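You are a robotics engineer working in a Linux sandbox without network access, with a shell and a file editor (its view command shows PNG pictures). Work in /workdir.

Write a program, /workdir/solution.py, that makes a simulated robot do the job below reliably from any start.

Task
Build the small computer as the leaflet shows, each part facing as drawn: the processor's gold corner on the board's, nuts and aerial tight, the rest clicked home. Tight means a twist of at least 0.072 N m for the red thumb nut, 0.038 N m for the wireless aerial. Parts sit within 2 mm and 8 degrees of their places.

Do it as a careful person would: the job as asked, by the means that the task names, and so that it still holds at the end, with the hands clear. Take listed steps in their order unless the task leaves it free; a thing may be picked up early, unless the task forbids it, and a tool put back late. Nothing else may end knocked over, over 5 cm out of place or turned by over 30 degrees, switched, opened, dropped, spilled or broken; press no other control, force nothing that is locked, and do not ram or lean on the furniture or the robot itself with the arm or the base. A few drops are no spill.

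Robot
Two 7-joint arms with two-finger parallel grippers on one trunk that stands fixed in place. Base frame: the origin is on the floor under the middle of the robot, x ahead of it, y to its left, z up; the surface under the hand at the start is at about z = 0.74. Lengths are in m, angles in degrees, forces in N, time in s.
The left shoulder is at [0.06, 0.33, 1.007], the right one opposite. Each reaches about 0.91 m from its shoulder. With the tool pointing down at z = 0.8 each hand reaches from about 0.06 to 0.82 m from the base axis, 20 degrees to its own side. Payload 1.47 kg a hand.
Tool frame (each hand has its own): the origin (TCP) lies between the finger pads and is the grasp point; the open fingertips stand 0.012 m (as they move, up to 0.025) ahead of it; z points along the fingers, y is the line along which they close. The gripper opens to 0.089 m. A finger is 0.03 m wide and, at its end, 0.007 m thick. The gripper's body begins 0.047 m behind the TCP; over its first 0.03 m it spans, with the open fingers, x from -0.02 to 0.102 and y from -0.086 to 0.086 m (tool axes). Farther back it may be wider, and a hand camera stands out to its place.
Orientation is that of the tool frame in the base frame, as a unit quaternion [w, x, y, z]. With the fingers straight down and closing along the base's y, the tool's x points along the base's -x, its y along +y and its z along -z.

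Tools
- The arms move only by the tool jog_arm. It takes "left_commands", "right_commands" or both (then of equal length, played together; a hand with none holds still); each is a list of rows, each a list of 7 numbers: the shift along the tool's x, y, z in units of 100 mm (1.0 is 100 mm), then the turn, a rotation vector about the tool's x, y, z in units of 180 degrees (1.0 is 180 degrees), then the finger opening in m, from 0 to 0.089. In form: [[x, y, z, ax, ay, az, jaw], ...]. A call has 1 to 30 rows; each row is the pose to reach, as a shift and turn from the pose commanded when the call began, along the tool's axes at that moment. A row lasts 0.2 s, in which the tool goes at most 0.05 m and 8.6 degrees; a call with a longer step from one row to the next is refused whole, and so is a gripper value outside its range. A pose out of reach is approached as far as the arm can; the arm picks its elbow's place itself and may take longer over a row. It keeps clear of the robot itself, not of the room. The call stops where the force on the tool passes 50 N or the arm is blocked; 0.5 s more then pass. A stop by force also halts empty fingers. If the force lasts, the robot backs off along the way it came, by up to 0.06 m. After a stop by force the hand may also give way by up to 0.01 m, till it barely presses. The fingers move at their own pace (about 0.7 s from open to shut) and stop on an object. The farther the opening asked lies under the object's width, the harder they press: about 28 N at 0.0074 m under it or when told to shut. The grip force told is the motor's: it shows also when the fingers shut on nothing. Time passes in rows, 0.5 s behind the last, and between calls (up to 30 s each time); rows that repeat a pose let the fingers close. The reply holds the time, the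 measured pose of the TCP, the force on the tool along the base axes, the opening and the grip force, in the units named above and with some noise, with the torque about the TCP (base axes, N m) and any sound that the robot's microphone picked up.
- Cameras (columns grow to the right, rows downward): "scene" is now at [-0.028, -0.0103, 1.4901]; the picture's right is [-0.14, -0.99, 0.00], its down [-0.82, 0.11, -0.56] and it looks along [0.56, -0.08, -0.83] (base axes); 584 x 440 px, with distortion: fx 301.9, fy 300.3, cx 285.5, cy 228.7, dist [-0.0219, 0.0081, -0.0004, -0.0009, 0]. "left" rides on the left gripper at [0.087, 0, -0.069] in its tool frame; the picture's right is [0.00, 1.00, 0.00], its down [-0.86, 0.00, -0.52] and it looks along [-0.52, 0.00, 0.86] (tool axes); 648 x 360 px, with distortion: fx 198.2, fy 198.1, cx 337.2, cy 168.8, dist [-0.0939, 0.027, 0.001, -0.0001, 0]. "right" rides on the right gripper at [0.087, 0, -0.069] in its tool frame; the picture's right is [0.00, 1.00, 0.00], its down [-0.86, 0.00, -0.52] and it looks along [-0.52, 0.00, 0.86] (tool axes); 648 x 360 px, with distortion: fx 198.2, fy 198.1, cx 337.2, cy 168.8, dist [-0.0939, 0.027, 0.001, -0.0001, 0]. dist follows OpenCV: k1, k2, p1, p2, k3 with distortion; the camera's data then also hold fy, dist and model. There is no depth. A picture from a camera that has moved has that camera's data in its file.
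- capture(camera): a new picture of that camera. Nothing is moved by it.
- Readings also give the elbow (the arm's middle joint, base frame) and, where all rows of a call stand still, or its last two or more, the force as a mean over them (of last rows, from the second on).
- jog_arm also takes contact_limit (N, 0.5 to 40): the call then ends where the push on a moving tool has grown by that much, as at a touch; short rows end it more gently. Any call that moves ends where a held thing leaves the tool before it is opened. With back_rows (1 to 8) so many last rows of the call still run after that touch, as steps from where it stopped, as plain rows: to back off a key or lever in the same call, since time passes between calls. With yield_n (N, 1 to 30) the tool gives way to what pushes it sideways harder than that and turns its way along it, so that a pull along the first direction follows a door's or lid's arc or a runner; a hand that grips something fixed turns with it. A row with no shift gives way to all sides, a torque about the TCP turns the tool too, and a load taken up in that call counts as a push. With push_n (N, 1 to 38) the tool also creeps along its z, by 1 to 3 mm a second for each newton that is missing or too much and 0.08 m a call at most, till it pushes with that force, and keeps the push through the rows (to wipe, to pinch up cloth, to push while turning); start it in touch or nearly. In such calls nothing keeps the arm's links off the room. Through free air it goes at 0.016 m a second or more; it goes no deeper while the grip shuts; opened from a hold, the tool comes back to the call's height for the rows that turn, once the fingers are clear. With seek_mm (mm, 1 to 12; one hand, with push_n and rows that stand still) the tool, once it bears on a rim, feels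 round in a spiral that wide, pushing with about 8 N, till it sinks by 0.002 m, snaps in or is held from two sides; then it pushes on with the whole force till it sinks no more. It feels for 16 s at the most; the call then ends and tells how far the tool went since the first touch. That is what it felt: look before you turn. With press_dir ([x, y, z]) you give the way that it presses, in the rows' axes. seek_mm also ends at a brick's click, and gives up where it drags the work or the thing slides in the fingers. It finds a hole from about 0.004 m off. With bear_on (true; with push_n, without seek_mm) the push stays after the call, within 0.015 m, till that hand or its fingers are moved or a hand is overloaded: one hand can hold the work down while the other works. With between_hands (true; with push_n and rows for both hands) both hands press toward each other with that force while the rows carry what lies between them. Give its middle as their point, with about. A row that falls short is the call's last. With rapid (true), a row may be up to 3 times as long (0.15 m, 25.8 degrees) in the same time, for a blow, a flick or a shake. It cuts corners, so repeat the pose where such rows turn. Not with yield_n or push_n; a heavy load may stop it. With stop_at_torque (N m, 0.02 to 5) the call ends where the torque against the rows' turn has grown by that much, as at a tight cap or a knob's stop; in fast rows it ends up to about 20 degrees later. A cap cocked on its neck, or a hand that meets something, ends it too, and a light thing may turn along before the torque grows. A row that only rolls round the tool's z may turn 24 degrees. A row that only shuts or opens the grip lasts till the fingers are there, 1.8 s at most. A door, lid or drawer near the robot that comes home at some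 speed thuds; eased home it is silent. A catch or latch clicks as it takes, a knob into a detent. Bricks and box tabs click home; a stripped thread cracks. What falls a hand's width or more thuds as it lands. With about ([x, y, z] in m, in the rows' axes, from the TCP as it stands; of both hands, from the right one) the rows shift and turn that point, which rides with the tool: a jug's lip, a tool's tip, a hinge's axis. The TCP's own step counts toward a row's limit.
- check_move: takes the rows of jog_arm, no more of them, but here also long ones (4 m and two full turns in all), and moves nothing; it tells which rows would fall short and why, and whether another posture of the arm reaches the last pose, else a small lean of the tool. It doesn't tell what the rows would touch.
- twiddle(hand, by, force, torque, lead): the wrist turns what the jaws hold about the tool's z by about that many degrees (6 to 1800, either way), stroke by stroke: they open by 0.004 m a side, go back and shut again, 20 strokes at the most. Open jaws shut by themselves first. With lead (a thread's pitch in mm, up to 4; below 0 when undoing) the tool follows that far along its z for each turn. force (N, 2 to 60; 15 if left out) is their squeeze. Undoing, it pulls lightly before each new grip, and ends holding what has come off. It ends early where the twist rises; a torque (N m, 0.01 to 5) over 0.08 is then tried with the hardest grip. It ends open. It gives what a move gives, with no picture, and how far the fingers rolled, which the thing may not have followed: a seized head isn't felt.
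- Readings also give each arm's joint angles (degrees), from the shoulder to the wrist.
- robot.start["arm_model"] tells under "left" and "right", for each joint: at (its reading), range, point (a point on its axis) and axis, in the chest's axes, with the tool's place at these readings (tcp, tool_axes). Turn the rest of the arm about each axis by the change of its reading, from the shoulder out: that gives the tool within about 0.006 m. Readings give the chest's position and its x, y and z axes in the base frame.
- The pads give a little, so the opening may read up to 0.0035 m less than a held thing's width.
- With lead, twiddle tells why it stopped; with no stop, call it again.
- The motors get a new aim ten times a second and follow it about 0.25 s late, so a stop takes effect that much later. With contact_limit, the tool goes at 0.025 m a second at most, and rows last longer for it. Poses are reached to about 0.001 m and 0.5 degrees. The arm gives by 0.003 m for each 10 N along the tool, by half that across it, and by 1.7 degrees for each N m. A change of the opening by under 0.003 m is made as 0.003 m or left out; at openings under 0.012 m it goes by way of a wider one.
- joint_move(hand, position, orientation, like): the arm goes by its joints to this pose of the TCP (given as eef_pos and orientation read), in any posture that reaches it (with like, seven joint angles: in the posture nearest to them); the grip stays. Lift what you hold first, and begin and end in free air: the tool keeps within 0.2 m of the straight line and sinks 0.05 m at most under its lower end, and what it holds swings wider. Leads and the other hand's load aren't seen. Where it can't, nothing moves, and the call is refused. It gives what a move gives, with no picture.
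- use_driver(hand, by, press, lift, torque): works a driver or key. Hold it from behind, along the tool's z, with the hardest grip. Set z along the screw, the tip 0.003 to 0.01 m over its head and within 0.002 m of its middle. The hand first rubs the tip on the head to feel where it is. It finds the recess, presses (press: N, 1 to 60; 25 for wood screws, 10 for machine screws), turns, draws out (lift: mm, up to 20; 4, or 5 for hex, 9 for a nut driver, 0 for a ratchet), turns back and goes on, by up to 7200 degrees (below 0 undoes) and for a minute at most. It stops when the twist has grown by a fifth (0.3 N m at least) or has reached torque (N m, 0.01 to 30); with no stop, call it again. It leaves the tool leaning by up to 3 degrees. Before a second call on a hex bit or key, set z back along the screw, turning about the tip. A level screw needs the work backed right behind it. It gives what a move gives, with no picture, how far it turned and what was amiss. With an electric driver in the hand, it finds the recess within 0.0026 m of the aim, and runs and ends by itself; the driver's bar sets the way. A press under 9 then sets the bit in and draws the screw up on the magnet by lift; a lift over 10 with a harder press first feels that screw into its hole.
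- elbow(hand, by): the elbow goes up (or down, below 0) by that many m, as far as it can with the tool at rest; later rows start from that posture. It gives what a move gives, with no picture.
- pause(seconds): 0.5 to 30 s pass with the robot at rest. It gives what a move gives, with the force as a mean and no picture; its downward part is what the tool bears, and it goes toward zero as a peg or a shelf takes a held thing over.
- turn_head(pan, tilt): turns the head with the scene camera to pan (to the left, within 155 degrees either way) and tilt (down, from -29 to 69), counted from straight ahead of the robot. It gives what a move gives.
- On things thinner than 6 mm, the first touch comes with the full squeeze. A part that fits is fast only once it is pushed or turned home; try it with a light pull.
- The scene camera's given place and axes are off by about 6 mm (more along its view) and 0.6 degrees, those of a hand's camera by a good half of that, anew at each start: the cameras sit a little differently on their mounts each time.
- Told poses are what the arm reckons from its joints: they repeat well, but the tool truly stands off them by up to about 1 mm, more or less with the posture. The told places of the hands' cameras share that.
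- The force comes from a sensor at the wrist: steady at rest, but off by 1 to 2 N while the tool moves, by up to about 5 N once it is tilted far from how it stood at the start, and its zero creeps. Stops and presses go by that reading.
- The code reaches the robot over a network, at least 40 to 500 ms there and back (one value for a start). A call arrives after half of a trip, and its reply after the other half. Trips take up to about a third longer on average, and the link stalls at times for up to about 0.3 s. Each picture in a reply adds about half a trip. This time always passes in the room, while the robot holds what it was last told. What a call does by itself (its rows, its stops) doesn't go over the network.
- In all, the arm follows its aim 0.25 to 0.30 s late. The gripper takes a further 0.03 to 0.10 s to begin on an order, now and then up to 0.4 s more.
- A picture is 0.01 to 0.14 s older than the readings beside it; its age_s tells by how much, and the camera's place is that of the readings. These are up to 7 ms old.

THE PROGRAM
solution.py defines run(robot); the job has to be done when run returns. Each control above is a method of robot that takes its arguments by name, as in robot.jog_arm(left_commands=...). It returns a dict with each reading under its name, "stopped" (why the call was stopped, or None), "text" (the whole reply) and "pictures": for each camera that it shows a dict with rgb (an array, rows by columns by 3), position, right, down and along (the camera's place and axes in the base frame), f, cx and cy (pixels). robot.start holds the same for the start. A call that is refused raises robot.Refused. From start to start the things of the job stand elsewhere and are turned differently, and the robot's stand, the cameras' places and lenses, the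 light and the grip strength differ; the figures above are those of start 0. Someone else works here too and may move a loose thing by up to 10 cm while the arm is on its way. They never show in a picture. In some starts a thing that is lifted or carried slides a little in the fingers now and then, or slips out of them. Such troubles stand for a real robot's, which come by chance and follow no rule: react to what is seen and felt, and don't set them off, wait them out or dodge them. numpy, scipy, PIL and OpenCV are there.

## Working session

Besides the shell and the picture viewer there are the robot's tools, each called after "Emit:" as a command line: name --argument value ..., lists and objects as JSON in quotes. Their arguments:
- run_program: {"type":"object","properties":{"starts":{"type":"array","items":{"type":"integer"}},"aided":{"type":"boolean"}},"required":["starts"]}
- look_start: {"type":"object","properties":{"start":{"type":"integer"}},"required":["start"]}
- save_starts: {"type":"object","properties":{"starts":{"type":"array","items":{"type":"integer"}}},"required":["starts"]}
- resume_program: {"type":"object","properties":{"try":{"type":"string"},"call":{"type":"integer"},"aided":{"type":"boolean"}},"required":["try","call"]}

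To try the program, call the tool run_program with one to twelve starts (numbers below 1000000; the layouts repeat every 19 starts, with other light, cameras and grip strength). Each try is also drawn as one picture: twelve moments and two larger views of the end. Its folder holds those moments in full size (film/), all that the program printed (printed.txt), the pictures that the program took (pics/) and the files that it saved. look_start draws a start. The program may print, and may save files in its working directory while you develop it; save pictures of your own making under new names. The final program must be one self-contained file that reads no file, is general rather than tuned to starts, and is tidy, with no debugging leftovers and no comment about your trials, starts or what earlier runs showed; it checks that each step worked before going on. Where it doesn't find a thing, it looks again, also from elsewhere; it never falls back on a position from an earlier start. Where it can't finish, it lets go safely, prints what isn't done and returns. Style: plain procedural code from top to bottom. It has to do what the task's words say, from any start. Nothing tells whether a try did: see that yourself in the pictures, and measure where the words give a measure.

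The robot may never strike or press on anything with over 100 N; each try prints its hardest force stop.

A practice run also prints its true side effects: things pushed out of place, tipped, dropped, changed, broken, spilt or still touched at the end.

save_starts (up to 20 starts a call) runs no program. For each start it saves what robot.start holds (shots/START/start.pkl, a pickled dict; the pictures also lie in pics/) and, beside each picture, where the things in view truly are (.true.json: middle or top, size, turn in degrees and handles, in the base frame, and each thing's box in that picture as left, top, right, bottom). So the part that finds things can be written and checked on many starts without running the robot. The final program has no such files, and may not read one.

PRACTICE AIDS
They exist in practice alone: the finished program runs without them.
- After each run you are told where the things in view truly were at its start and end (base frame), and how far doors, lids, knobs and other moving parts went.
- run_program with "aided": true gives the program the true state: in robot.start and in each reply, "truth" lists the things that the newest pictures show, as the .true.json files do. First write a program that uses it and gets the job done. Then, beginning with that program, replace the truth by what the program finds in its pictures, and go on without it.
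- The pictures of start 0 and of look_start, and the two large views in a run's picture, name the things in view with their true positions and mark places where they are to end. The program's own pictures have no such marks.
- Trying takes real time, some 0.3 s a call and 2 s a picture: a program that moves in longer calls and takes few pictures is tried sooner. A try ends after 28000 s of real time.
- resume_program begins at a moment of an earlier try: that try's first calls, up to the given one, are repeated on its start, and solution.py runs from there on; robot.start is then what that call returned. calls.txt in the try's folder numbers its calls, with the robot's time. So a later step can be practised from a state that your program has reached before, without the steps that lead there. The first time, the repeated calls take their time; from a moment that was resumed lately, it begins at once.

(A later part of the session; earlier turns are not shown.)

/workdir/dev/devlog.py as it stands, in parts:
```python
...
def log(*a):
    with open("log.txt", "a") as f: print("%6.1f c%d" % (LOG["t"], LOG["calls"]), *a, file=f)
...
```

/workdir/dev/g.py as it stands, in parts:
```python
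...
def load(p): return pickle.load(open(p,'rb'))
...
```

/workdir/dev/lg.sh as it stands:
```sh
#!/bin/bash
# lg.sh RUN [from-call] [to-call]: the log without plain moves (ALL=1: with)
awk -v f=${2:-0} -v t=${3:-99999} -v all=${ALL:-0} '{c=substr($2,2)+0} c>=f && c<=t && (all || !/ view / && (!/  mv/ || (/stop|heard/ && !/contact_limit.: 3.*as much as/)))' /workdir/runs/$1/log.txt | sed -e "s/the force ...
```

```bash
cd /workdir && W=170 dev/lg.sh 026_start2 44 357 | grep -v " cand " | head -150
```

```text
c44 calibrated left [0.7 2.5 0.0 -0.2 0.1 -0.0] [453.7 -23.2 751.9 -0.0 0.3 -94.6] 0.9 [86.3 -1.0 -69.1]
c44 fit board [-0.2 2.5 1.6 0.0 -0. -0.0] e0.8 c0.78
c44 fit holder [1.7 0.5 0.4 0.0 -0.0 -0.0] e0.9 c0.86
c44 spot processor [([373.0, -204.0], 0.77), ([358.0, -207.0], 0.46), ([373.0, -189.0], 0.46), ([373.0, -219.0], 0.44), ([388.0, -204.0], 0.38), ([754.0, 147.0], 0.35), (
c44 fit processor [-0.3 1.7 0.0 0. -0. 0.6] e0.5 c0.83
c44 spot graphics card [([710.0, -288.0], 0.86), ([705.0, -279.0], 0.55), ([710.0, -303.0], 0.51), ([705.0, -264.0], 0.5), ([696.0, -294.0], 0.49), ([718.0, -268.0], 0.46
c44 fit graphics card [-0.7 0.9 -0.7 1.8 1.1 -1.6] e0.7 c0.82
c44 spot fan [([478.0, -537.0], 0.81), ([478.0, -522.0], 0.47), ([493.0, -534.0], 0.43), ([463.0, -534.0], 0.42), ([478.0, -552.0], 0.41), ([493.0, -519.0], 0.38), ([475.
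c44 fit fan [-0.8 1.7 0.0 0. 0. 9.4] e0.9 c0.79
c44 spot heat sink [([379.0, -387.0], 0.73), ([385.0, -402.0], 0.54), ([391.0, -378.0], 0.54), ([376.0, -372.0], 0.52), ([364.0, -381.0], 0.52), ([397.0, -393.0], 0.52), 
c44 fit heat sink [-0.3 0.0 0.0 -0. 0. 1.4] e0.7 c0.76
c44 spot nut [([337.0, 384.0], 0.9), ([526.0, 411.0], 0.89), ([376.0, 144.0], 0.87), ([415.0, 156.0], 0.86), ([406.0, 144.0], 0.56), ([337.0, 369.0], 0.48), ([424.0, 144.
c44 fit nut 1 [-0.2 -0.8 0.0 0. 0. 0.] e0.8 c0.92
c44 fit nut 2 [-0.4 -0.0 0.0 0. 0. 0.] e0.8 c0.93
c44 fit nut 3 [0.7 -0.4 0.0 0. -0. -0.] e0.8 c0.94
c44 fit nut 4 [-1.5 -2.3 0.1 0. -0. 0.] e0.9 c0.93
c44 spot spacer [([382.0, 255.0], 0.93), ([592.0, -117.0], 0.92), ([409.0, 300.0], 0.92), ([415.0, 426.0], 0.91), ([490.0, 144.0], 0.67), ([388.0, -180.0], 0.67), ([448.0
c44 fit spacer 1 [0.0 0.3 0.0 -0. -0. -0.] e0.8 c0.87
c44 fit spacer 2 [0.0 0.8 -0.0 -0. 0. 0.] e0.8 c0.83
c44 fit spacer 3 [-1.0 -0.3 0.0 0. -0. -0.] e0.7 c0.86
c44 fit spacer 4 [1.3 -0.8 0.0 0. -0. -0.] e0.8 c0.84
c44 MARK step 0 spacer
c44 plan spacer 1 left cost 0.9 13 23.0 [165. -0. -0.] [0. -0. 27.1] fitting
c45 mv r [300. -500. 1060.] err [-0.1 0.4 0.2 0. 0.1 0.1] F [-0.1 0.1 -0.1] w 88.8 {hardest press of base, trunk or arm so far: 43 N, stops so far: 1}
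c46 untwisted [-35.8, -36.4, 0.4, 133.7, 0.1, 82.6, -35.4]
c47 mv l [300. 500. 1060.] err [0.3 0.3 -1.3 -0.2 0. -0.3] F [0.1 0. -0.1] w 88.8 {hardest press of base, trunk or arm so far: 43 N, stops so far: 1}
c48 untwisted [-35.7, -36.5, 0.3, 133.9, 0.2, 82.6, -35.5]
c50 mv l [382.1 255.3 814.6] err [0.1 0.3 -0.5 0.2 0.0 -0.1] F [-0.0 -0.1 -0.5] w 22.8 {hardest press of base, trunk or arm so far: 43 N, stops so far: 1}
c51 mv l [382.1 255.3 800.7] err [0.4 0.0 -1.0 -0.1 0.1 -0.0] F [-0.1 0.1 -0.3] w 22.8 {contact_limit: 8} {hardest press of base, trunk or arm so far: 43 N, stops so far:
c52 fit spacer 1 [-1.1 0.0 0.0 -0. -0. 0.] e0.9 c1.00
c53 mv l [381. 255.4 767.2] err [-0.2 0.1 -0.2 0.0 0.1 -0.0] F [0.0 0.2 -0.3] w 22.8 {contact_limit: 5} {hardest press of base, trunk or arm so far: 43 N, stops so far: 1
c54 mv l [380.9 255.4 767.3] err [-0.2 0.2 -0.2 0.0 0.0 -0.0] F [-0.1 0.1 -0.4] w 12.4 {hardest press of base, trunk or arm so far: 43 N, stops so far: 1}
c54 closed spacer 1 12.4 13 [0.2 -0.1 0.2 -0.0 -0.1 0.0] [-0.1 0.1 -0.4]
c55 mv l [380.9 255.4 797.3] err [0.4 -0.1 -0.9 -0.1 0.0 -0.0] F [-0.1 -0.0 -0.1] w 12.4 {hardest press of base, trunk or arm so far: 43 N, stops so far: 1}
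c56 mv l [381. 255.4 827.4] err [-0.0 -0.1 -0.0 -0.0 0.0 -0.0] F [0.1 0.0 -0.1] w 12.4 {hardest press of base, trunk or arm so far: 43 N, stops so far: 1}
c57 mv l [385. 79.3 827.4] err [-0.2 -0.3 -0.2 0. 0.0 -0.0] F [0. -0.3 -0.3] w 0.0 {stopped: in row 17 (left hand): the held thing left the tool, hardest press of base, t
c58 mv l [384.9 79.3 827.5] err [-0.0 -0.1 -0.1 -0.0 -0.0 0.0] F [0. 0.2 -0.2] w 0.0 {hardest press of base, trunk or arm so far: 43 N, stops so far: 1}
c58 LOST spacer 1
c59 mv l [300. 500. 1060.] err [-0.7 0.4 -0.1 -0.2 -0.2 -0.] F [-0.2 0.2 -0.2] w 88.8 {hardest press of base, trunk or arm so far: 43 N, stops so far: 1}
c60 mv l [384.7 79.5 811.9] err [-0.1 0.2 -0.3 0.0 -0.1 0.0] F [-0. -0. -0.2] w 88.8 {hardest press of base, trunk or arm so far: 43 N, stops so far: 1}
c61 mv l [384.7 79.5 799.] err [0.5 -0.2 0.8 0.0 -0.1 -0.0] F [-0.3 -0.0 -0.4] w 88.8 {contact_limit: 8} {hardest press of base, trunk or arm so far: 43 N, stops so far: 
c63 mv l [384.6 79.7 801.8] err [0.3 -0.1 0.4 -0.0 -0.0 0.0] F [-0.2 -0.0 0.] w 88.8 {hardest press of base, trunk or arm so far: 43 N, stops so far: 1}
c64 mv l [384.7 79.5 801.8] err [-0.0 -0.1 0.0 0.1 0.2 0.0] F [0. 0. 0.] w 88.8 {hardest press of base, trunk or arm so far: 43 N, stops so far: 1}
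c65 mv l [384.7 79.5 799.] err [0.1 0.1 0.3 0.1 0.2 0.0] F [0.0 -0.2 -0.2] w 88.4 {contact_limit: 8} {hardest press of base, trunk or arm so far: 43 N, stops so far: 1}
c67 mv l [384.8 79.5 802.] err [-0.2 -0.0 0.3 0.0 0.1 -0.1] F [-0.0 -0.1 -0.2] w 88.8 {hardest press of base, trunk or arm so far: 43 N, stops so far: 1}
c68 mv l [384.7 79.5 802.] err [0.2 -0.2 0.1 -0.1 -0.0 0.2] F [0.2 0.0 -0.2] w 88.8 {hardest press of base, trunk or arm so far: 43 N, stops so far: 1}
c69 mv l [384.7 79.5 799.] err [0.3 -0.6 0.3 -0.1 -0.0 0.1] F [-0. 0. -0.4] w 88.8 {contact_limit: 8} {hardest press of base, trunk or arm so far: 43 N, stops so far: 1}
c71 mv l [384.9 79.4 801.8] err [-0.0 0.0 -0.1 -0.1 -0.0 0.1] F [-0.1 0.0 -0.3] w 88.8 {hardest press of base, trunk or arm so far: 43 N, stops so far: 1}
c72 mv l [384.7 79.5 801.8] err [0.1 0.4 -0.5 -0. 0. -0.1] F [0.1 0.0 -0.3] w 88.8 {hardest press of base, trunk or arm so far: 43 N, stops so far: 1}
c73 mv l [384.7 79.5 799.] err [-0.0 -0.1 -0.3 -0. 0. -0.2] F [-0.1 0.0 -0.1] w 88.8 {contact_limit: 8} {hardest press of base, trunk or arm so far: 43 N, stops so far: 1
c74 sighted spacer 1 25 3.7 [398.1 120.1 748.1] tilt 91
c75 mv l [384.8 79.5 811.8] err [0.1 0.0 0.1 -0. 0. -0.1] F [-0.1 -0.3 -0.2] w 88.8 {hardest press of base, trunk or arm so far: 43 N, stops so far: 1}
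c76 mv l [308.8 456.2 1034.1] err [-0.7 1.2 -0.4 0.1 -0.0 0.0] F [0.2 0.0 -0.2] w 88.8 {hardest press of base, trunk or arm so far: 43 N, stops so far: 1}
c77 mv l [300. 500. 1060.] err [0.2 0.1 -1.2 0. 0.2 -0.] F [-0.2 0.1 -0.2] w 88.8 {hardest press of base, trunk or arm so far: 43 N, stops so far: 1}
c78 untwisted [-36.0, -36.7, 0.6, 134.0, 0.3, 82.5, -35.4]
c79 mv l [398.2 120.2 819.] err [-0.2 -2.0 -1.2 0.4 -0.1 0.1] F [-0.1 -0.1 -0.2] w 88.8 {hardest press of base, trunk or arm so far: 43 N, stops so far: 1}
c81 mv l [398.2 120.2 819.] err [0.0 0.7 -0.9 -0.3 -0.1 0.0] F [0.1 0.1 -0.1] w 88.8 {hardest press of base, trunk or arm so far: 43 N, stops so far: 1}
c83 mv l [398.2 120.2 819.] err [-0.2 0.1 -0.7 -0.0 0.1 0.1] F [-0.1 -0.0 -0.3] w 88.8 {hardest press of base, trunk or arm so far: 43 N, stops so far: 1}
c85 mv l [398.2 120.2 819.] err [0.2 -0.1 -0.4 0.1 0.1 0.0] F [0.0 -0.1 -0.2] w 88.8 {hardest press of base, trunk or arm so far: 43 N, stops so far: 1}
c86 sighted spacer 1 25 3.5 [397.3 120.0 747.0] tilt 90
c86 plan spacer 1 left cost 40.8 16 26.0 [270. -25. 0.] [28.8 1.4 9.9] rough
c87 mv l [306.4 475.2 1044.3] err [0.3 0.1 -1.0 -0.2 0.2 0.0] F [-0.1 0.2 -0.1] w 88.8 {hardest press of base, trunk or arm so far: 43 N, stops so far: 1}
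c88 mv l [300. 500. 1060.] err [0.6 -0.2 0. 0. 0.1 0.3] F [-0.3 0.2 -0.4] w 88.8 {hardest press of base, trunk or arm so far: 43 N, stops so far: 1}
c89 untwisted [-35.6, -36.5, 0.2, 133.9, 0.2, 82.5, -35.5]
c91 mv l [396.8 134.7 820.2] err [-1.1 -1.3 -0.2 0.2 -0.0 -0.0] F [-0.1 -0. -0.3] w 25.6 {hardest press of base, trunk or arm so far: 43 N, stops so far: 1}
c92 mv l [396.8 134.7 800.9] err [-0.5 -0.8 0.3 0.2 -0.0 -0.0] F [-0.2 -0.1 -0.2] w 25.6 {contact_limit: 8} {hardest press of base, trunk or arm so far: 43 N, stops so fa
c93 fit spacer 1 [0.4 -2.9 -0.0 0. 0. -0.8] e0.7 c1.00
c94 mv l [397.3 120. 775.5] err [-0.5 -0.6 -0.1 0.1 -0.0 -0.3] F [-0.1 0.1 -0.3] w 25.6 {contact_limit: 5} {hardest press of base, trunk or arm so far: 43 N, stops so far
c95 mv l [397.1 119.9 775.5] err [-0.2 -0.3 -0.6 0.2 0.0 -0.0] F [-0.3 -0.2 -1.3] w 12.0 {hardest press of base, trunk or arm so far: 43 N, stops so far: 1}
c95 closed spacer 1 12.0 16 [0.5 0.6 0.1 -0.1 0.0 0.3] [-0.3 -0.2 -1.3]
c96 mv l [397.1 119.9 805.5] err [0.1 -0.1 -0.0 0.1 -0.0 -0.0] F [0. 0.3 -0.] w 12.0 {contact_limit: 4} {hardest press of base, trunk or arm so far: 43 N, stops so far: 1
c97 put down spacer 1 cost 3.4 [369.1 210.5 770.1] [180. -0. -25.]
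c98 mv l [397. 119.9 825.8] err [5.8 -0.1 13.3 0.0 0.0 0.0] F [-0.3 0.2 0.2] w 0.0 {stopped: in row 1 (left hand): the held thing left the tool, hardest press of base, tr
c99 mv l [396.9 119.7 811.3] err [-0.0 -0.0 0.0 0.0 -0.1 0.0] F [-0.1 0.1 0.1] w 0.0 {hardest press of base, trunk or arm so far: 43 N, stops so far: 1}
c99 LOST spacer 1
c100 mv l [396.9 119.7 818.2] err [-0.2 -0.4 0.1 0.0 -0.1 -0.0] F [0.0 -0. -0.0] w 0.0 {hardest press of base, trunk or arm so far: 43 N, stops so far: 1}
c101 mv l [300. 500. 1060.] err [0.3 -0.1 -0.7 0.2 0. -0.] F [-0.4 0.1 -0.6] w 88.8 {hardest press of base, trunk or arm so far: 43 N, stops so far: 1}
c102 mv l [397.2 117.1 819.] err [-0.5 -0.1 0.2 -0.0 0.0 0.2] F [0.3 -0.1 -0.4] w 88.8 {hardest press of base, trunk or arm so far: 43 N, stops so far: 1}
c104 mv l [397.2 117.1 819.] err [-0.2 0.7 0.1 -0.0 0.1 -0.0] F [-0.0 0.1 -0.1] w 88.8 {hardest press of base, trunk or arm so far: 43 N, stops so far: 1}
c106 mv l [397.2 117.1 819.] err [-0.2 0.0 -0.2 -0.0 -0.0 0.2] F [0.0 0.3 -0.1] w 88.8 {hardest press of base, trunk or arm so far: 43 N, stops so far: 1}
c108 mv l [397.2 117.1 819.] err [0.5 -0.2 -0.4 0.1 0.1 -0.0] F [0.2 -0.1 -0.2] w 88.8 {hardest press of base, trunk or arm so far: 43 N, stops so far: 1}
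c109 sighted spacer 1 25 3.6 [414.9 115.9 747.4] tilt 89
c109 plan spacer 1 left cost 38.1 17 27.0 [90. 0. 0.] [22.4 4. 9.2] rough
c110 mv l [306.3 475. 1044.3] err [-0.0 -0.1 0.0 0.1 0.1 -0.2] F [-0.0 0.1 -0.1] w 88.8 {hardest press of base, trunk or arm so far: 43 N, stops so far: 1}
c111 mv l [300. 500. 1060.] err [-0.6 -0.1 0. -0.2 0.1 -0.1] F [-0.2 0.2 -0.1] w 88.8 {hardest press of base, trunk or arm so far: 43 N, stops so far: 1}
c112 untwisted [-36.0, -36.4, 0.5, 133.8, 0.3, 82.5, -35.7]
c114 mv l [414.9 124.5 824.5] err [0.0 -0.5 -0.6 0.2 -0.2 -0.] F [-0.2 0.1 -0.2] w 26.8 {hardest press of base, trunk or arm so far: 43 N, stops so far: 1}
c115 mv l [414.9 124.5 799.9] err [-0.0 0.0 -0.0 0.1 0.3 -0.] F [0. 0.1 -0.3] w 26.8 {contact_limit: 8} {hardest press of base, trunk or arm so far: 43 N, stops so far: 1
c116 fit spacer 1 [0.6 0.9 0.0 -0. -0. -1.6] e0.8 c1.00
c117 mv l [415.8 125.4 767.9] err [0.0 -0.1 0.1 -0.1 0.1 0.1] F [0.2 0.2 -0.3] w 26.8 {contact_limit: 5} {hardest press of base, trunk or arm so far: 43 N, stops so far: 
c118 mv l [415.9 125.4 767.8] err [0.0 -0.2 -0.3 -0.1 0.1 0.0] F [0.0 0.2 -0.3] w 14.0 {hardest press of base, trunk or arm so far: 43 N, stops so far: 1}
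c118 closed spacer 1 14.0 17 [-0.0 0.1 -0.1 0.1 -0.1 -0.1] [0.0 0.2 -0.3]
c119 mv l [415.9 125.4 797.8] err [0.2 -0.2 -0.1 -0.1 0.1 -0.0] F [0.1 0.4 0.] w 14.0 {contact_limit: 4} {hardest press of base, trunk or arm so far: 43 N, stops so far: 
c120 put down spacer 1 cost 1.0 [382.6 214.1 767.7] [150. 0. 0.]
c121 mv l [416. 125.3 827.7] err [0.6 0.1 -0.2 -0.1 0.1 -0.0] F [0.0 0.4 0.3] w 14.0 {hardest press of base, trunk or arm so far: 43 N, stops so far: 1}
c122 mv l [382.7 214.2 827.7] err [0.0 -0.1 -0.2 0.2 -0.0 0.0] F [-0.0 0.0 -0.2] w 14.0 {hardest press of base, trunk or arm so far: 43 N, stops so far: 1}
c123 mv l [382.7 214.2 779.7] err [0.0 -0.0 -0.0 0.2 -0.0 0.0] F [-0.3 -0.0 -0.3] w 14.0 {contact_limit: 8} {hardest press of base, trunk or arm so far: 43 N, stops so fa
c124 mv l [382.7 214.2 752.7] err [0.5 0.0 -15.1 0.2 -0.0 0.1] F [-0.1 0.3 -0.1] w 14.0 {contact_limit: 2.5} {stopped: in row 9 (left hand): contact, hardest press of bas
c125 mv l [382.8 214.1 767.9] err [0.3 -0.0 0.0 0.1 -0.0 0.0] F [-0.0 0.2 -0.2] w 21.6 {hardest press of base, trunk or arm so far: 43 N, stops so far: 1}
c126 mv l [382.8 214. 812.9] err [0.2 -0.0 -0.1 0.1 -0.0 0.0] F [-0.3 0.2 -0.1] w 21.6 {hardest press of base, trunk or arm so far: 43 N, stops so far: 1}
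c127 mv l [382.9 214. 814.7] err [-0.1 -0.0 -0.3 0.0 0.1 0.0] F [-0.5 0.3 -0.1] w 21.6 {hardest press of base, trunk or arm so far: 43 N, stops so far: 1}
c128 mv l [390.4 209.8 819.] err [-0.5 0.1 0.2 0.0 -0.1 -0.1] F [0.2 -0.0 -0.5] w 88.8 {hardest press of base, trunk or arm so far: 43 N, stops so far: 1}
c130 mv l [390.6 209.9 821.8] err [-0.1 0.3 -0.3 0.0 -0.0 -0.1] F [0.4 0.0 0.1] w 88.8 {hardest press of base, trunk or arm so far: 43 N, stops so far: 1}
c131 mv l [390.4 209.8 821.8] err [0.1 0.1 -0.0 0.0 -0.1 0.] F [-0.4 0.4 -0.2] w 88.8 {hardest press of base, trunk or arm so far: 43 N, stops so far: 1}
c132 mv l [390.4 209.8 819.] err [0.4 0.1 0.4 0.0 -0.1 0.1] F [-0.1 0.1 -0.4] w 88.8 {contact_limit: 8} {hardest press of base, trunk or arm so far: 43 N, stops so far: 1
c134 mv l [390.5 209.6 821.8] err [0.0 0.2 -0.4 0.0 -0.1 0.0] F [-0.3 0.3 -0.1] w 88.8 {hardest press of base, trunk or arm so far: 43 N, stops so far: 1}
c135 mv l [390.4 209.8 821.8] err [0.0 -0.5 0.6 -0.1 -0.0 -0.2] F [-0.3 -0.0 -0.4] w 88.8 {hardest press of base, trunk or arm so far: 43 N, stops so far: 1}
c136 mv l [390.4 209.8 819.] err [0.2 -0.3 0. -0.1 -0.0 -0.2] F [-0.5 -0.0 -0.4] w 88.8 {contact_limit: 8} {hardest press of base, trunk or arm so far: 43 N, stops so far
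c138 mv l [390.5 209.9 821.8] err [-0.1 -0.4 0.3 -0.0 -0.0 -0.2] F [-0.3 -0.3 -0.2] w 88.8 {hardest press of base, trunk or arm so far: 43 N, stops so far: 1}
c139 mv l [390.4 209.8 821.8] err [0.0 -0.2 -0.1 -0.0 -0.2 0.3] F [0.2 -0.3 -0.5] w 88.8 {hardest press of base, trunk or arm so far: 43 N, stops so far: 1}
c140 mv l [390.4 209.8 819.] err [0.0 -0.1 -0.6 -0.0 -0.2 -0.0] F [0.1 -0.2 -0.3] w 88.8 {contact_limit: 8} {hardest press of base, trunk or arm so far: 43 N, stops so fa
c141 sighted spacer 1 25 3.9 [391.6 209.0 748.5] tilt 90
c141 plan spacer 1 left cost 19.3 13 23.0 [240.6 -0. -0.] [-12.0 12.8 16.0] pinch
c142 mv l [390.4 209.8 821.8] err [-0.1 0.1 -0.0 -0.0 -0.1 -0.0] F [0.2 -0.4 -0.4] w 88.8 {hardest press of base, trunk or arm so far: 43 N, stops so far: 1}
c143 mv l [300. 500. 1060.] err [1.2 -0.1 -0.3 -0.1 -0.3 -0.1] F [-0.3 0.2 -0.2] w 88.8 {hardest press of base, trunk or arm so far: 43 N, stops so far: 1}
c145 mv l [396. 216.9 814.7] err [-0.3 -0.0 0.4 0.1 -0.2 -0.0] F [-0.1 -0.4 -0.5] w 22.8 {hardest press of base, trunk or arm so far: 43 N, stops so far: 1}
c146 mv l [396. 216.9 801.8] err [-0.3 -0.0 -0.3 0.1 -0.2 -0.0] F [-0.3 -0.3 -0.5] w 22.8 {contact_limit: 8} {hardest press of base, trunk or arm so far: 43 N, stops so f
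c147 fit spacer 1 [-0.0 0.2 -0.0 0. -0. -0.2] e0.9 c0.97
c148 mv l [396. 217.2 766.2] err [-0.3 -0.1 -0.2 0.1 -0.2 -0.2] F [-0.3 -0.3 -1.2] w 22.8 {contact_limit: 5} {hardest press of base, trunk or arm so far: 43 N, stops so f
c149 mv l [395.9 217.1 766.1] err [0.0 -0.4 -0.2 0.2 0.0 0.0] F [-0.4 -0.4 -0.2] w 12.0 {hardest press of base, trunk or arm so far: 43 N, stops so far: 1}
c149 closed spacer 1 12.0 13 [0.3 0.1 0.2 -0.1 0.2 0.2] [-0.4 -0.4 -0.2]
c150 mv l [395.9 217.1 796.1] err [0.0 0.1 -0.3 0.2 0.0 0.0] F [-0.2 -0.4 -0.2] w 12.0 {contact_limit: 4} {hardest press of base, trunk or arm so far: 43 N, stops so far:
c151 put down spacer 1 cost 8.2 [593.0 432.0 762.9] [120. -60.6 -35.]
c152 mv l [396. 217.1 831.7] err [0.6 0.1 -0.0 0.1 0.0 0.0] F [-0.4 -0.6 -0.3] w 12.0 {hardest press of base, trunk or arm so far: 43 N, stops so far: 1}
c153 mv l [593.1 432. 831.7] err [1.1 -0.3 -0.1 0.3 -0.3 0.1] F [0.1 0.4 0.0] w 12.0 {hardest press of base, trunk or arm so far: 43 N, stops so far: 1}
c154 mv l [593.1 432. 775.] err [0.4 0.0 0.4 -0.2 0.1 0.0] F [0.4 0.3 -0.1] w 12.0 {contact_limit: 8} {hardest press of base, trunk or arm so far: 43 N, stops so far: 1}
c155 mv l [593.1 432. 748.] err [17.1 0.4 -5.7 -0.2 0.1 0.0] F [0.9 0.6 -0.1] w 12.0 {contact_limit: 2.5} {stopped: in row 7 (left hand): contact, hardest press of base, 
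c156 mv l [593.2 431.6 766.] err [0.1 0.3 -0.0 -0.2 0.1 0.0] F [0.7 0.3 -0.3] w 20.0 {hardest press of base, trunk or arm so far: 43 N, stops so far: 1}
c157 mv l [572.1 468.2 781.3] err [0.0 0.1 0.0 0.0 -0.0 0.0] F [0.3 0.2 -0.0] w 20.0 {hardest press of base, trunk or arm so far: 43 N, stops so far: 1}
c158 mv l [572.1 468.2 823.2] err [0.3 0.8 -0.1 -0.1 -0.0 -0.0] F [0.4 0.2 -0.5] w 20.0 {hardest press of base, trunk or arm so far: 43 N, stops so far: 1}
c159 mv l [599.8 419.3 823.2] err [-1.0 -0.1 0.0 0.1 -0.2 -0.0] F [0.5 0.7 -0.3] w 88.8 {hardest press of base, trunk or arm so far: 43 N, stops so far: 1}
c160 mv l [599.8 419.3 799.] err [0.2 0.3 0. 0.1 -0.2 -0.0] F [0.5 0.3 -0.3] w 88.8 {contact_limit: 8} {hardest press of base, trunk or arm so far: 43 N, stops so far: 1}
c162 mv l [599.7 419.3 801.8] err [0.1 0.4 -0.4 0.0 -0.1 -0.0] F [0.3 0.6 -0.] w 88.8 {hardest press of base, trunk or arm so far: 43 N, stops so far: 1}
c163 mv l [599.8 419.3 801.8] err [-0.4 0.0 -0.0 -0.1 0.0 -0.0] F [-0.5 0.5 -0.1] w 88.8 {hardest press of base, trunk or arm so far: 43 N, stops so far: 1}
c164 mv l [599.8 419.3 799.] err [-0.4 0.0 0. -0.1 0.0 -0.0] F [-0.3 0.7 -0.4] w 88.8 {contact_limit: 8} {hardest press of base, trunk or arm so far: 43 N, stops so far: 
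c166 mv l [599.7 419.4 801.8] err [-0.4 0.0 -0.3 -0.0 0.0 -0.0] F [-0.7 0.4 -0.2] w 88.8 {hardest press of base, trunk or arm so far: 43 N, stops so far: 1}
c167 mv l [599.8 419.3 801.8] err [0.3 -0.0 0.0 -0.1 -0.0 -0.1] F [-0.6 -0.6 -0.2] w 88.8 {hardest press of base, trunk or arm so far: 43 N, stops so far: 1}
c168 mv l [599.8 419.3 799.] err [-0.1 0.1 -0.5 -0.1 -0.0 -0.1] F [-0.3 -0.8 -0.2] w 88.8 {contact_limit: 8} {hardest press of base, trunk or arm so far: 43 N, stops so f
c170 mv l [599.8 419.2 801.8] err [-0.1 0.4 0.1 -0.0 -0.0 -0.0] F [-0.4 -0.5 -0.2] w 88.8 {hardest press of base, trunk or arm so far: 43 N, stops so far: 1}
c171 mv l [599.8 419.3 801.8] err [0.0 -0.2 0.1 0. 0. 0.2] F [0.6 -0.4 -0.3] w 88.8 {hardest press of base, trunk or arm so far: 43 N, stops so far: 1}
c172 mv l [599.8 419.3 799.] err [-0.1 -0.3 -0.4 0. 0. 0.4] F [0.6 -0.6 -0.3] w 88.8 {contact_limit: 8} {hardest press of base, trunk or arm so far: 43 N, stops so far: 1
c173 sighted spacer 1 25 3.9 [599.0 419.7 750.7] tilt 1
c173 plan spacer 1 left cost 0.5 13 23.0 [186.4 -0.6 -0.0] [-0. 0. 27.1] fitting
c174 mv l [599.8 419.2 801.8] err [-0.1 -0.0 -0.0 0. 0. 0.2] F [0.3 -0.6 -0.1] w 88.8 {hardest press of base, trunk or arm so far: 43 N, stops so far: 1}
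c175 mv l [300. 500. 1060.] err [0.4 1.2 -0.9 0.2 0. -0.1] F [-0.5 -0. -0.4] w 88.8 {hardest press of base, trunk or arm so far: 43 N, stops so far: 1}
c176 untwisted [-36.0, -36.2, 0.4, 133.7, 0.4, 82.8, -35.7]
c178 mv l [599. 420.4 814.9] err [0.4 -1.5 -0.4 0.2 0.1 -0.0] F [-0.8 0.1 -0.1] w 22.4 {hardest press of base, trunk or arm so far: 43 N, stops so far: 1}
c179 mv l [599. 420.4 804.4] err [-0.1 0.6 -0.6 0.2 0.1 -0.0] F [-0.8 0.0 -0.1] w 22.4 {contact_limit: 8} {hardest press of base, trunk or arm so far: 43 N, stops so far:
c180 fit spacer 1 [0.1 1.0 -0.0 0. 0. -0.] e0.9 c0.99
c181 mv l [599.2 421. 770.8] err [0.1 0.0 -0.6 0.2 0.1 -0.0] F [-0.9 0.1 -0.5] w 22.4 {contact_limit: 5} {hardest press of base, trunk or arm so far: 43 N, stops so far: 
```

```bash
cd /workdir && cat > dev/lg.sh <<'E'
#!/bin/bash
# lg.sh RUN [from-call] [to-call]: the log without plain moves (ALL=1: with)
sed -E "s/,? ?'hardest press[^}]*\}/}/; s/ \{\}//" /workdir/runs/$1/log.txt | awk -v f=${2:-0} -v t=${3:-99999} -v all=${ALL:-0} '{c=substr($2,2)+0} c>=f && c<=t && (all || !/ view | cand |untwisted/ && (!/  mv/ || (/stop|heard/ && !/contact_limit.: 3.*as much as/)))' | sed -e "s/the force on the tool changed by as much as was asked/contact/; s/^ *[0-9.]* //; s/  */ /g; s/\[ /[/g; s/ \]/]/g; s/'//g; s/edges /e/; s/colours /c/; s/\(\.[0-9]\)[0-9]\+\([] ]\)/\1\2/g" | cut -c1-${W:-230}
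E
for r in runs/0*/; do f=$r/texts.txt; [ -f $f ] && grep -m1 -n "hardest press" $f | cut -c1-12 | sed "s|^|$r |"; done; grep -m1 -B22 "hardest press" runs/026_start2/texts.txt | cut -c1-260 | tail -24;
```

```text
runs/021_start6/ 372:hardest 
runs/022_start10/ 392:hardest 
runs/022_start13/ 44:hardest p
runs/025_start13/ 399:hardest 
runs/026_start10/ 392:hardest 
runs/026_start2/ 434:hardest 
runs/026_start6/ 2914:hardest
head pan, tilt: [-3.7, 54.9]
c33 joint_move time: 61.1
left_eef_pos: [0.299, 0.5, 1.06]
left_orientation: [0.0, 1.0, 0.002, 0.0]
left_force: [-0.1, -0.2, 0.1]
left_wrist_torque: [0.02, -0.02, 0.0]
left_width: 0.0888
left_grasp_force: 0.1
left_joint angles: [30.5, -55.7, -39.7, 131.3, -32.1, 96.0, 1.8]
left_elbow: [-0.112, 0.47, 1.2059]
right_eef_pos: [0.2636, -0.4925, 1.1015]
right_orientation: [0.021, 0.999, 0.009, 0.031]
right_force: [0.2, 0.3, 0.1]
right_wrist_torque: [-0.03, 0.03, 0.0]
right_width: 0.0888
right_grasp_force: 0.1
right_joint angles: [44.8, -72.1, -33.4, 128.4, -39.0, 112.8, 13.8]
right_elbow: [-0.1081, -0.5371, 1.1391]
the right forearm leant on something, up to 43 N
chest position: [0.0, 0.0002, 1.0069]
chest axes: [[1.0, 0.0, 0.0], [0.0, 1.0, 0.0], [0.0, 0.0, 1.0]]
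head pan, tilt: [-3.7, 54.9]
hardest press of base, trunk or arm so far: 43 N
```

```bash
cd /workdir && for r in 021_start6 022_start10 022_start13 025_start13 026_start10 026_start2 026_start6; do echo == $r; awk '/^c[0-9]+ /{c=$1" "$2} /eef_pos/{p[$1]=$0} /joint angles/{j[$1]=$0} /leant on/{print c, $0; if($0~/right/) print "   ",p["right_eef_pos:"], j["right_joint"]; else print "   ",p["left_eef_pos:"], j["left_joint"]}' runs/$r/texts.txt | head -12; done; grep -A3 "^c3[0-3] " runs/026_start2/texts.txt | grep "^c"; ALL=1 dev/lg.sh 026_start2 29 34; awk '/^c32 /,/^c33 /' runs/026_start2/texts.txt | grep right_; awk '/^c33 /,/^c34 /' runs/026_start2/texts.txt | tail -4
```

```text
== 021_start6
c30 jog_arm the right forearm leant on something, up to 64 N
    right_eef_pos: [0.3014, -0.4808, 1.0504] right_joint angles: [56.6, -75.3, -42.2, 131.1, -44.8, 112.4, -5.7]
== 022_start10
c31 joint_move the right forearm leant on something, up to 44 N
    right_eef_pos: [0.2621, -0.4917, 1.1007] right_joint angles: [41.2, -70.8, -32.8, 129.3, -37.7, 110.6, 11.6]
c32 jog_arm the right forearm leant on something, up to 24 N
    right_eef_pos: [0.2624, -0.4917, 1.1011] right_joint angles: [41.3, -70.8, -32.9, 129.3, -37.8, 110.6, 11.7]
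c33 jog_arm the right forearm leant on something, up to 24 N
    right_eef_pos: [0.2624, -0.4918, 1.101] right_joint angles: [41.3, -70.8, -32.9, 129.3, -37.8, 110.6, 11.7]
c35 jog_arm the right forearm leant on something, up to 20 N
    right_eef_pos: [0.2625, -0.4918, 1.101] right_joint angles: [41.3, -70.8, -32.9, 129.3, -37.8, 110.6, 11.7]
c37 jog_arm the right forearm leant on something, up to 17 N
    right_eef_pos: [0.2624, -0.4918, 1.101] right_joint angles: [41.3, -70.8, -32.9, 129.3, -37.8, 110.6, 11.7]
c39 jog_arm the right forearm leant on something, up to 18 N
    right_eef_pos: [0.2624, -0.4918, 1.101] right_joint angles: [41.3, -70.8, -32.9, 129.3, -37.8, 110.6, 11.7]
== 022_start13
c2 jog_arm the right forearm leant on something, up to 46 N
    right_eef_pos: [0.2996, -0.4988, 1.0579] right_joint angles: [19.3, -48.7, -35.1, 132.5, -25.9, 90.8, -5.9]
c3 jog_arm the right forearm leant on something, up to 21 N
    right_eef_pos: [0.2997, -0.4985, 1.0582] right_joint angles: [19.3, -48.8, -35.1, 132.4, -25.9, 90.9, -5.9]
c5 jog_arm the right forearm leant on something, up to 23 N
    right_eef_pos: [0.2997, -0.4985, 1.0582] right_joint angles: [19.3, -48.8, -35.1, 132.4, -25.9, 90.9, -5.9]
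c7 jog_arm the right forearm leant on something, up to 19 N
    right_eef_pos: [0.2997, -0.4985, 1.0582] right_joint angles: [19.3, -48.7, -35.1, 132.4, -25.9, 90.9, -5.9]
c9 jog_arm the right forearm leant on something, up to 21 N
    right_eef_pos: [0.2997, -0.4985, 1.0582] right_joint angles: [19.3, -48.7, -35.1, 132.4, -25.8, 90.9, -5.9]
c11 jog_arm the right forearm leant on something, up to 16 N
    right_eef_pos: [0.2998, -0.4985, 1.0583] right_joint angles: [19.3, -48.7, -35.1, 132.4, -25.9, 90.9, -5.9]
== 025_start13
c2 jog_arm the right forearm leant on something, up to 11 N
    right_eef_pos: [0.3005, -0.4995, 1.0601] right_joint angles: [19.7, -48.9, -35.5, 132.0, -25.8, 91.0, -5.8]
c3 jog_arm the right forearm leant on something, up to 14 N
    right_eef_pos: [0.3006, -0.4996, 1.0601] right_joint angles: [19.7, -48.9, -35.5, 132.0, -25.8, 91.0, -5.9]
c5 jog_arm the right forearm leant on something, up to 18 N
    right_eef_pos: [0.3005, -0.4995, 1.06] right_joint angles: [19.7, -48.9, -35.5, 132.0, -25.8, 91.0, -5.9]
c7 jog_arm the right forearm leant on something, up to 18 N
    right_eef_pos: [0.3005, -0.4995, 1.06] right_joint angles: [19.7, -48.9, -35.5, 132.0, -25.8, 91.0, -5.9]
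c9 jog_arm the right forearm leant on something, up to 16 N
    right_eef_pos: [0.3007, -0.4995, 1.0601] right_joint angles: [19.7, -48.8, -35.5, 131.9, -25.8, 91.0, -5.9]
c11 jog_arm the right forearm leant on something, up to 15 N
    right_eef_pos: [0.3006, -0.4995, 1.0601] right_joint angles: [19.7, -48.9, -35.5, 132.0, -25.8, 91.0, -5.9]
== 026_start10
c31 joint_move the right forearm leant on something, up to 43 N
    right_eef_pos: [0.2625, -0.4908, 1.1004] right_joint angles: [41.2, -70.7, -32.8, 129.4, -37.6, 110.6, 11.5]
c32 jog_arm the right forearm leant on something, up to 18 N
    right_eef_pos: [0.2624, -0.491, 1.1002] right_joint angles: [41.2, -70.8, -32.8, 129.4, -37.6, 110.5, 11.4]
c33 jog_arm the right forearm leant on something, up to 20 N
    right_eef_pos: [0.2624, -0.4909, 1.1002] right_joint angles: [41.2, -70.8, -32.9, 129.4, -37.6, 110.5, 11.4]
c35 jog_arm the right forearm leant on something, up to 20 N
    right_eef_pos: [0.2624, -0.491, 1.1002] right_joint angles: [41.2, -70.8, -32.9, 129.4, -37.6, 110.6, 11.4]
c37 jog_arm the right forearm leant on something, up to 18 N
    right_eef_pos: [0.2624, -0.491, 1.1002] right_joint angles: [41.2, -70.8, -32.9, 129.4, -37.6, 110.6, 11.4]
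c39 jog_arm the right forearm leant on something, up to 19 N
    right_eef_pos: [0.2624, -0.491, 1.1002] right_joint angles: [41.2, -70.8, -32.9, 129.4, -37.6, 110.6, 11.4]
== 026_start2
c33 joint_move the right forearm leant on something, up to 43 N
    right_eef_pos: [0.2636, -0.4925, 1.1015] right_joint angles: [44.8, -72.1, -33.4, 128.4, -39.0, 112.8, 13.8]
== 026_start6
c32 jog_arm the right forearm leant on something, up to 26 N
    right_eef_pos: [0.3059, -0.4762, 1.0509] right_joint angles: [60.9, -78.7, -42.0, 130.6, -46.3, 114.7, 28.2]
c33 joint_move the right forearm leant on something, up to 49 N
    right_eef_pos: [0.2598, -0.4621, 1.1138] right_joint angles: [7.5, -55.1, -18.4, 132.4, -20.5, 97.0, -7.3]
c34 jog_arm the right forearm leant on something, up to 5 N
    right_eef_pos: [0.2599, -0.4618, 1.1135] right_joint angles: [7.8, -55.2, -18.5, 132.4, -20.6, 97.0, -7.3]
c185 jog_arm the right upper arm leant on something, up to 19 N
    right_eef_pos: [0.3081, -0.452, 1.057] right_joint angles: [19.6, -48.2, -33.4, 133.6, -17.7, 89.8, -33.3]
c187 jog_arm the right upper arm leant on something, up to 48 N
    right_eef_pos: [0.3097, -0.4527, 1.0581] right_joint angles: [19.7, -48.2, -33.5, 133.5, -17.7, 89.5, -33.8]
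c189 jog_arm the right upper arm leant on something, up to 48 N
    right_eef_pos: [0.3106, -0.4511, 1.0583] right_joint angles: [19.8, -48.3, -33.3, 133.6, -17.6, 89.4, -33.8]
c30 jog_arm time: 54.4
c31 capture taken
c32 jog_arm time: 58.8
c33 joint_move time: 61.1
c29 view 11 right
c30 mv r [460. -30. 827.] err [-0.0 0.2 0.3 0.2 0.1 0.2] F [0.0 -0.2 -0.2] w 88.8 
c31 view 12 right
c31 calibrated right [-1.0 -2.9 -1.0 0.0 -0.1 -0.0] [454.6 -24.8 751.9 0.0 0.1 -94.6] 0.9 [86.8 -0.8 -69.1]
c32 mv r [300. -500. 1060.] err [0.7 0. -0.1 0. -0.1 0.1] F [0. -0. 0.3] w 88.8 
c33 untwisted [44.8, -72.1, -33.4, 128.4, -39.0, 112.8, 13.8]
c34 mv l [451.1 -12.9 876.2] err [-0.7 -0.1 -0.0 -0.1 -0.0 -0.1] F [0.1 0.1 -0.6] w 88.8 
right_eef_pos: [0.3007, -0.5, 1.0601]
right_orientation: [0.0, 1.0, -0.001, -0.001]
right_force: [0.0, 0.0, -0.3]
right_wrist_torque: [0.01, 0.0, 0.0]
right_width: 0.0888
right_grasp_force: 0.0
right_joint angles: [60.9, -79.1, -41.8, 127.3, -47.7, 118.0, 24.2]
right_elbow: [-0.0459, -0.5919, 1.101]
hardest press of base, trunk or arm so far: 43 N
stops so far: 1
stopped (right hand): the arm was blocked (forearm on something outside); the commanded pose is now the measured one
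c34 jog_arm time: 66.1
```

View /workdir/runs/026_start6/film.png

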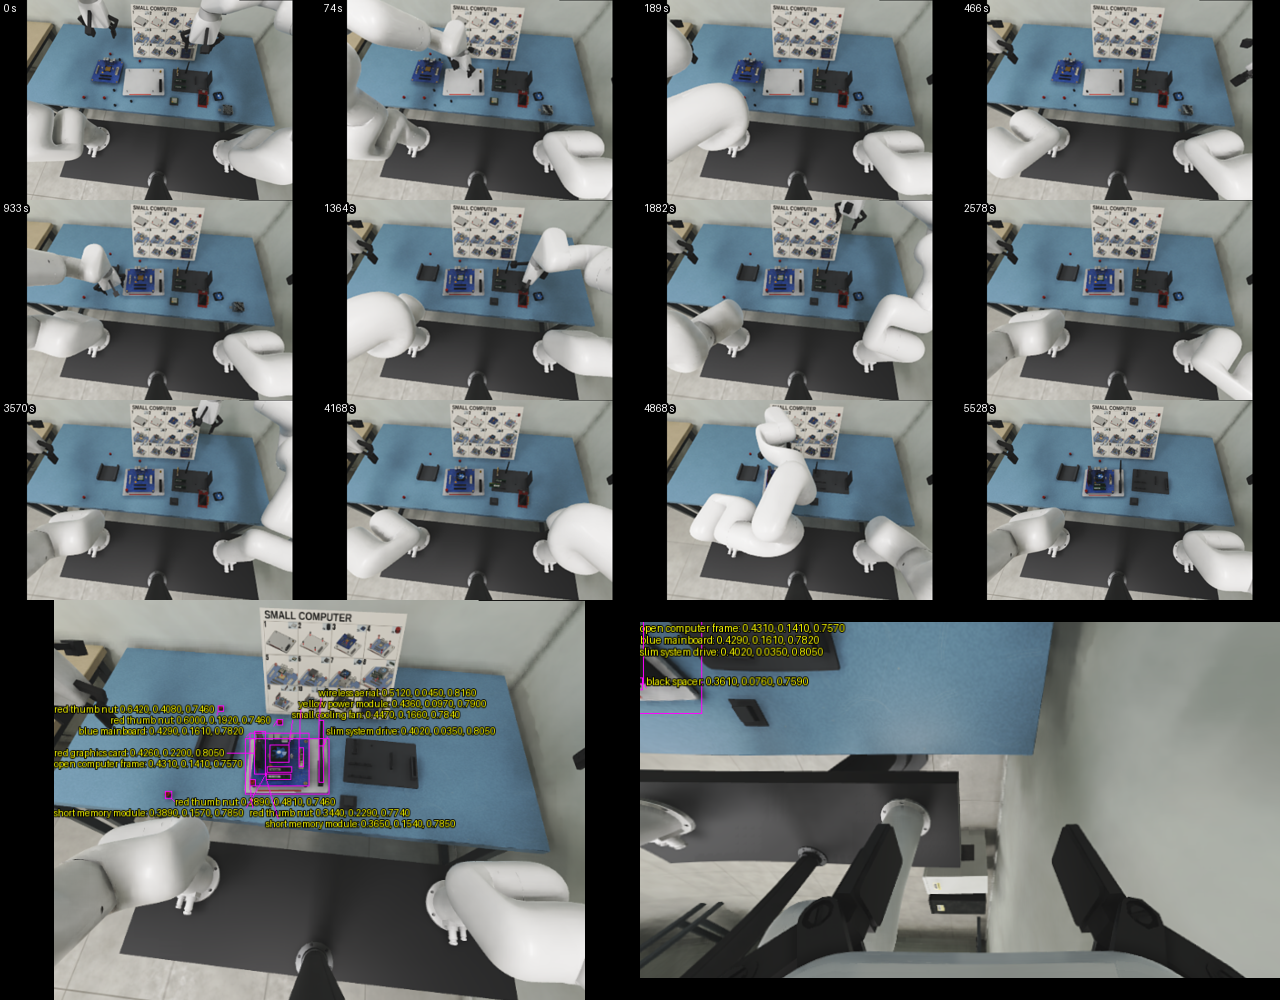

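```bash
cd /workdir && for r in 021_start6 022_start10 022_start13 025_start13 026_start10 026_start2 026_start6; do echo == $r; awk '/^c[0-9]+ /{c=$1" "$2} /_elbow/{p[$1]=$0} /eef_pos/{p[$1]=$0}  /leant on/{print c, $3,$4,$(NF-1), p["right_eef_pos:"], p["right_elbow:"]}' runs/$r/texts.txt | awk '{k=int($(NF-1)*100)" "int($NF*100); if(!(k in s)){s[k]=1; print}}' | head -8; done; ls runs/026_start6/film | head -20
```

```text
== 021_start6
c30 jog_arm forearm leant 64 right_eef_pos: [0.3014, -0.4808, 1.0504] right_elbow: [-0.0609, -0.5781, 1.119]
== 022_start10
c31 joint_move forearm leant 44 right_eef_pos: [0.2621, -0.4917, 1.1007] right_elbow: [-0.118, -0.524, 1.145]
c43 jog_arm forearm leant 20 right_eef_pos: [0.3003, -0.5013, 1.061] right_elbow: [-0.0939, -0.5329, 1.1609]
== 022_start13
c2 jog_arm forearm leant 46 right_eef_pos: [0.2996, -0.4988, 1.0579] right_elbow: [-0.1108, -0.4221, 1.2331]
c12 jog_arm forearm leant 12 right_eef_pos: [0.3303, -0.359, 1.0504] right_elbow: [-0.061, -0.5521, 1.1631]
c31 joint_move forearm leant 52 right_eef_pos: [0.2563, -0.4906, 1.1045] right_elbow: [-0.1101, -0.5411, 1.1299]
c44 joint_move forearm leant 33 right_eef_pos: [0.2795, -0.4947, 1.0818] right_elbow: [-0.1099, -0.5231, 1.1571]
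c49 joint_move forearm leant 33 right_eef_pos: [0.2878, -0.4972, 1.0768] right_elbow: [-0.1161, -0.4951, 1.1818]
c59 joint_move forearm leant 58 right_eef_pos: [0.2901, -0.4968, 1.0701] right_elbow: [-0.1191, -0.469, 1.1999]
c89 jog_arm forearm leant 13 right_eef_pos: [0.2908, -0.4967, 1.0699] right_elbow: [-0.119, -0.4689, 1.2]
c312 jog_arm forearm leant 9 right_eef_pos: [0.3618, -0.2743, 0.8264] right_elbow: [0.034, -0.3862, 1.2979]
== 025_start13
c2 jog_arm forearm leant 11 right_eef_pos: [0.3005, -0.4995, 1.0601] right_elbow: [-0.1108, -0.4241, 1.2321]
c12 jog_arm forearm leant 10 right_eef_pos: [0.3295, -0.3597, 1.05] right_elbow: [-0.0648, -0.5518, 1.162]
c31 joint_move forearm leant 53 right_eef_pos: [0.2557, -0.4914, 1.108] right_elbow: [-0.119, -0.529, 1.138]
c43 jog_arm forearm leant 16 right_eef_pos: [0.299, -0.5005, 1.0609] right_elbow: [-0.091, -0.5399, 1.1541]
c44 joint_move forearm leant 27 right_eef_pos: [0.2845, -0.4968, 1.0795] right_elbow: [-0.115, -0.504, 1.1729]
c49 jog_arm forearm leant 11 right_eef_pos: [0.2998, -0.5004, 1.0608] right_elbow: [-0.1041, -0.5071, 1.1811]
c50 joint_move forearm leant 62 right_eef_pos: [0.3021, -0.4958, 1.0705] right_elbow: [-0.109, -0.4798, 1.2011]
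c325 joint_move forearm leant 42 right_eef_pos: [0.2861, -0.4934, 1.0809] right_elbow: [-0.127, -0.4422, 1.2098]
== 026_start10
c31 joint_move forearm leant 43 right_eef_pos: [0.2625, -0.4908, 1.1004] right_elbow: [-0.118, -0.5239, 1.1449]
c43 jog_arm forearm leant 20 right_eef_pos: [0.299, -0.5013, 1.061] right_elbow: [-0.093, -0.535, 1.1591]
== 026_start2
c33 joint_move forearm leant 43 right_eef_pos: [0.2636, -0.4925, 1.1015] right_elbow: [-0.1081, -0.5371, 1.1391]
== 026_start6
c32 jog_arm forearm leant 26 right_eef_pos: [0.3059, -0.4762, 1.0509] right_elbow: [-0.045, -0.591, 1.103]
c33 joint_move forearm leant 49 right_eef_pos: [0.2598, -0.4621, 1.1138] right_elbow: [-0.148, -0.3739, 1.2149]
c185 jog_arm upper arm 19 right_eef_pos: [0.3081, -0.452, 1.057] right_elbow: [-0.1091, -0.421, 1.2351]
c197 jog_arm upper arm 56 right_eef_pos: [0.3147, -0.4206, 1.0219] right_elbow: [-0.1089, -0.419, 1.2348]
c585 joint_move forearm leant 77 right_eef_pos: [0.2708, -0.4738, 1.1054] right_elbow: [-0.1319, -0.341, 1.2341]
c608 joint_move forearm leant 49 right_eef_pos: [0.2674, -0.478, 1.1102] right_elbow: [-0.1368, -0.3621, 1.228]
c637 jog_arm upper arm 40 right_eef_pos: [0.3138, -0.4908, 1.0571] right_elbow: [-0.1011, -0.4751, 1.211]
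c744 joint_move forearm leant 199 right_eef_pos: [0.2727, -0.4831, 1.0935] right_elbow: [-0.1339, -0.371, 1.2289]
00_0s.png
01_74s.png
02_189s.png
03_466s.png
04_933s.png
05_1364s.png
06_1882s.png
07_2578s.png
08_3570s.png
09_4168s.png
10_4868s.png
11_5528s.png
```

```bash
cd /workdir && cat > solution.py <<'E'
import pickle
def run(robot):
    out=[]
    for pan,tilt in [(-150,20),(-100,20),(-50,15),(50,15),(100,20),(150,20)]:
        robot.turn_head(pan=pan,tilt=tilt)
        out.append(robot.capture(camera="scene")["pictures"]["scene"])
    pickle.dump(out,open("round.pkl","wb"))
E
for s in $(ls shots); do python3 - <<E
import json,glob
t=json.load(open(glob.glob('/workdir/shots/$s/pics/*scene.true.json')[0]))
t=t if isinstance(t,list) else t.get('things',t)
print($s,[ (x['centre'][:2]) for x in t if 'mainboard' in x['name']],end='; ')
E
done
```

```text
0 [[0.532, 0.18]]; 1 [[0.432, 0.33]]; 10 [[0.532, 0.23]]; 11 [[0.432, 0.23]]; 12 [[0.482, 0.23]]; 13 [[0.532, 0.28]]; 14 [[0.482, 0.23]]; 15 [[0.432, 0.23]]; 16 [[0.482, 0.28]]; 17 [[0.432, 0.23]]; 18 [[0.432, 0.23]]; 2 [[0.532, 0.23]]; 3 [[0.432, 0.23]]; 4 [[0.532, 0.28]]; 5 [[0.482, 0.28]]; 6 [[0.482, 0.38]]; 7 [[0.482, 0.28]]; 8 [[0.432, 0.38]]; 9 [[0.432, 0.23]]; 
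```

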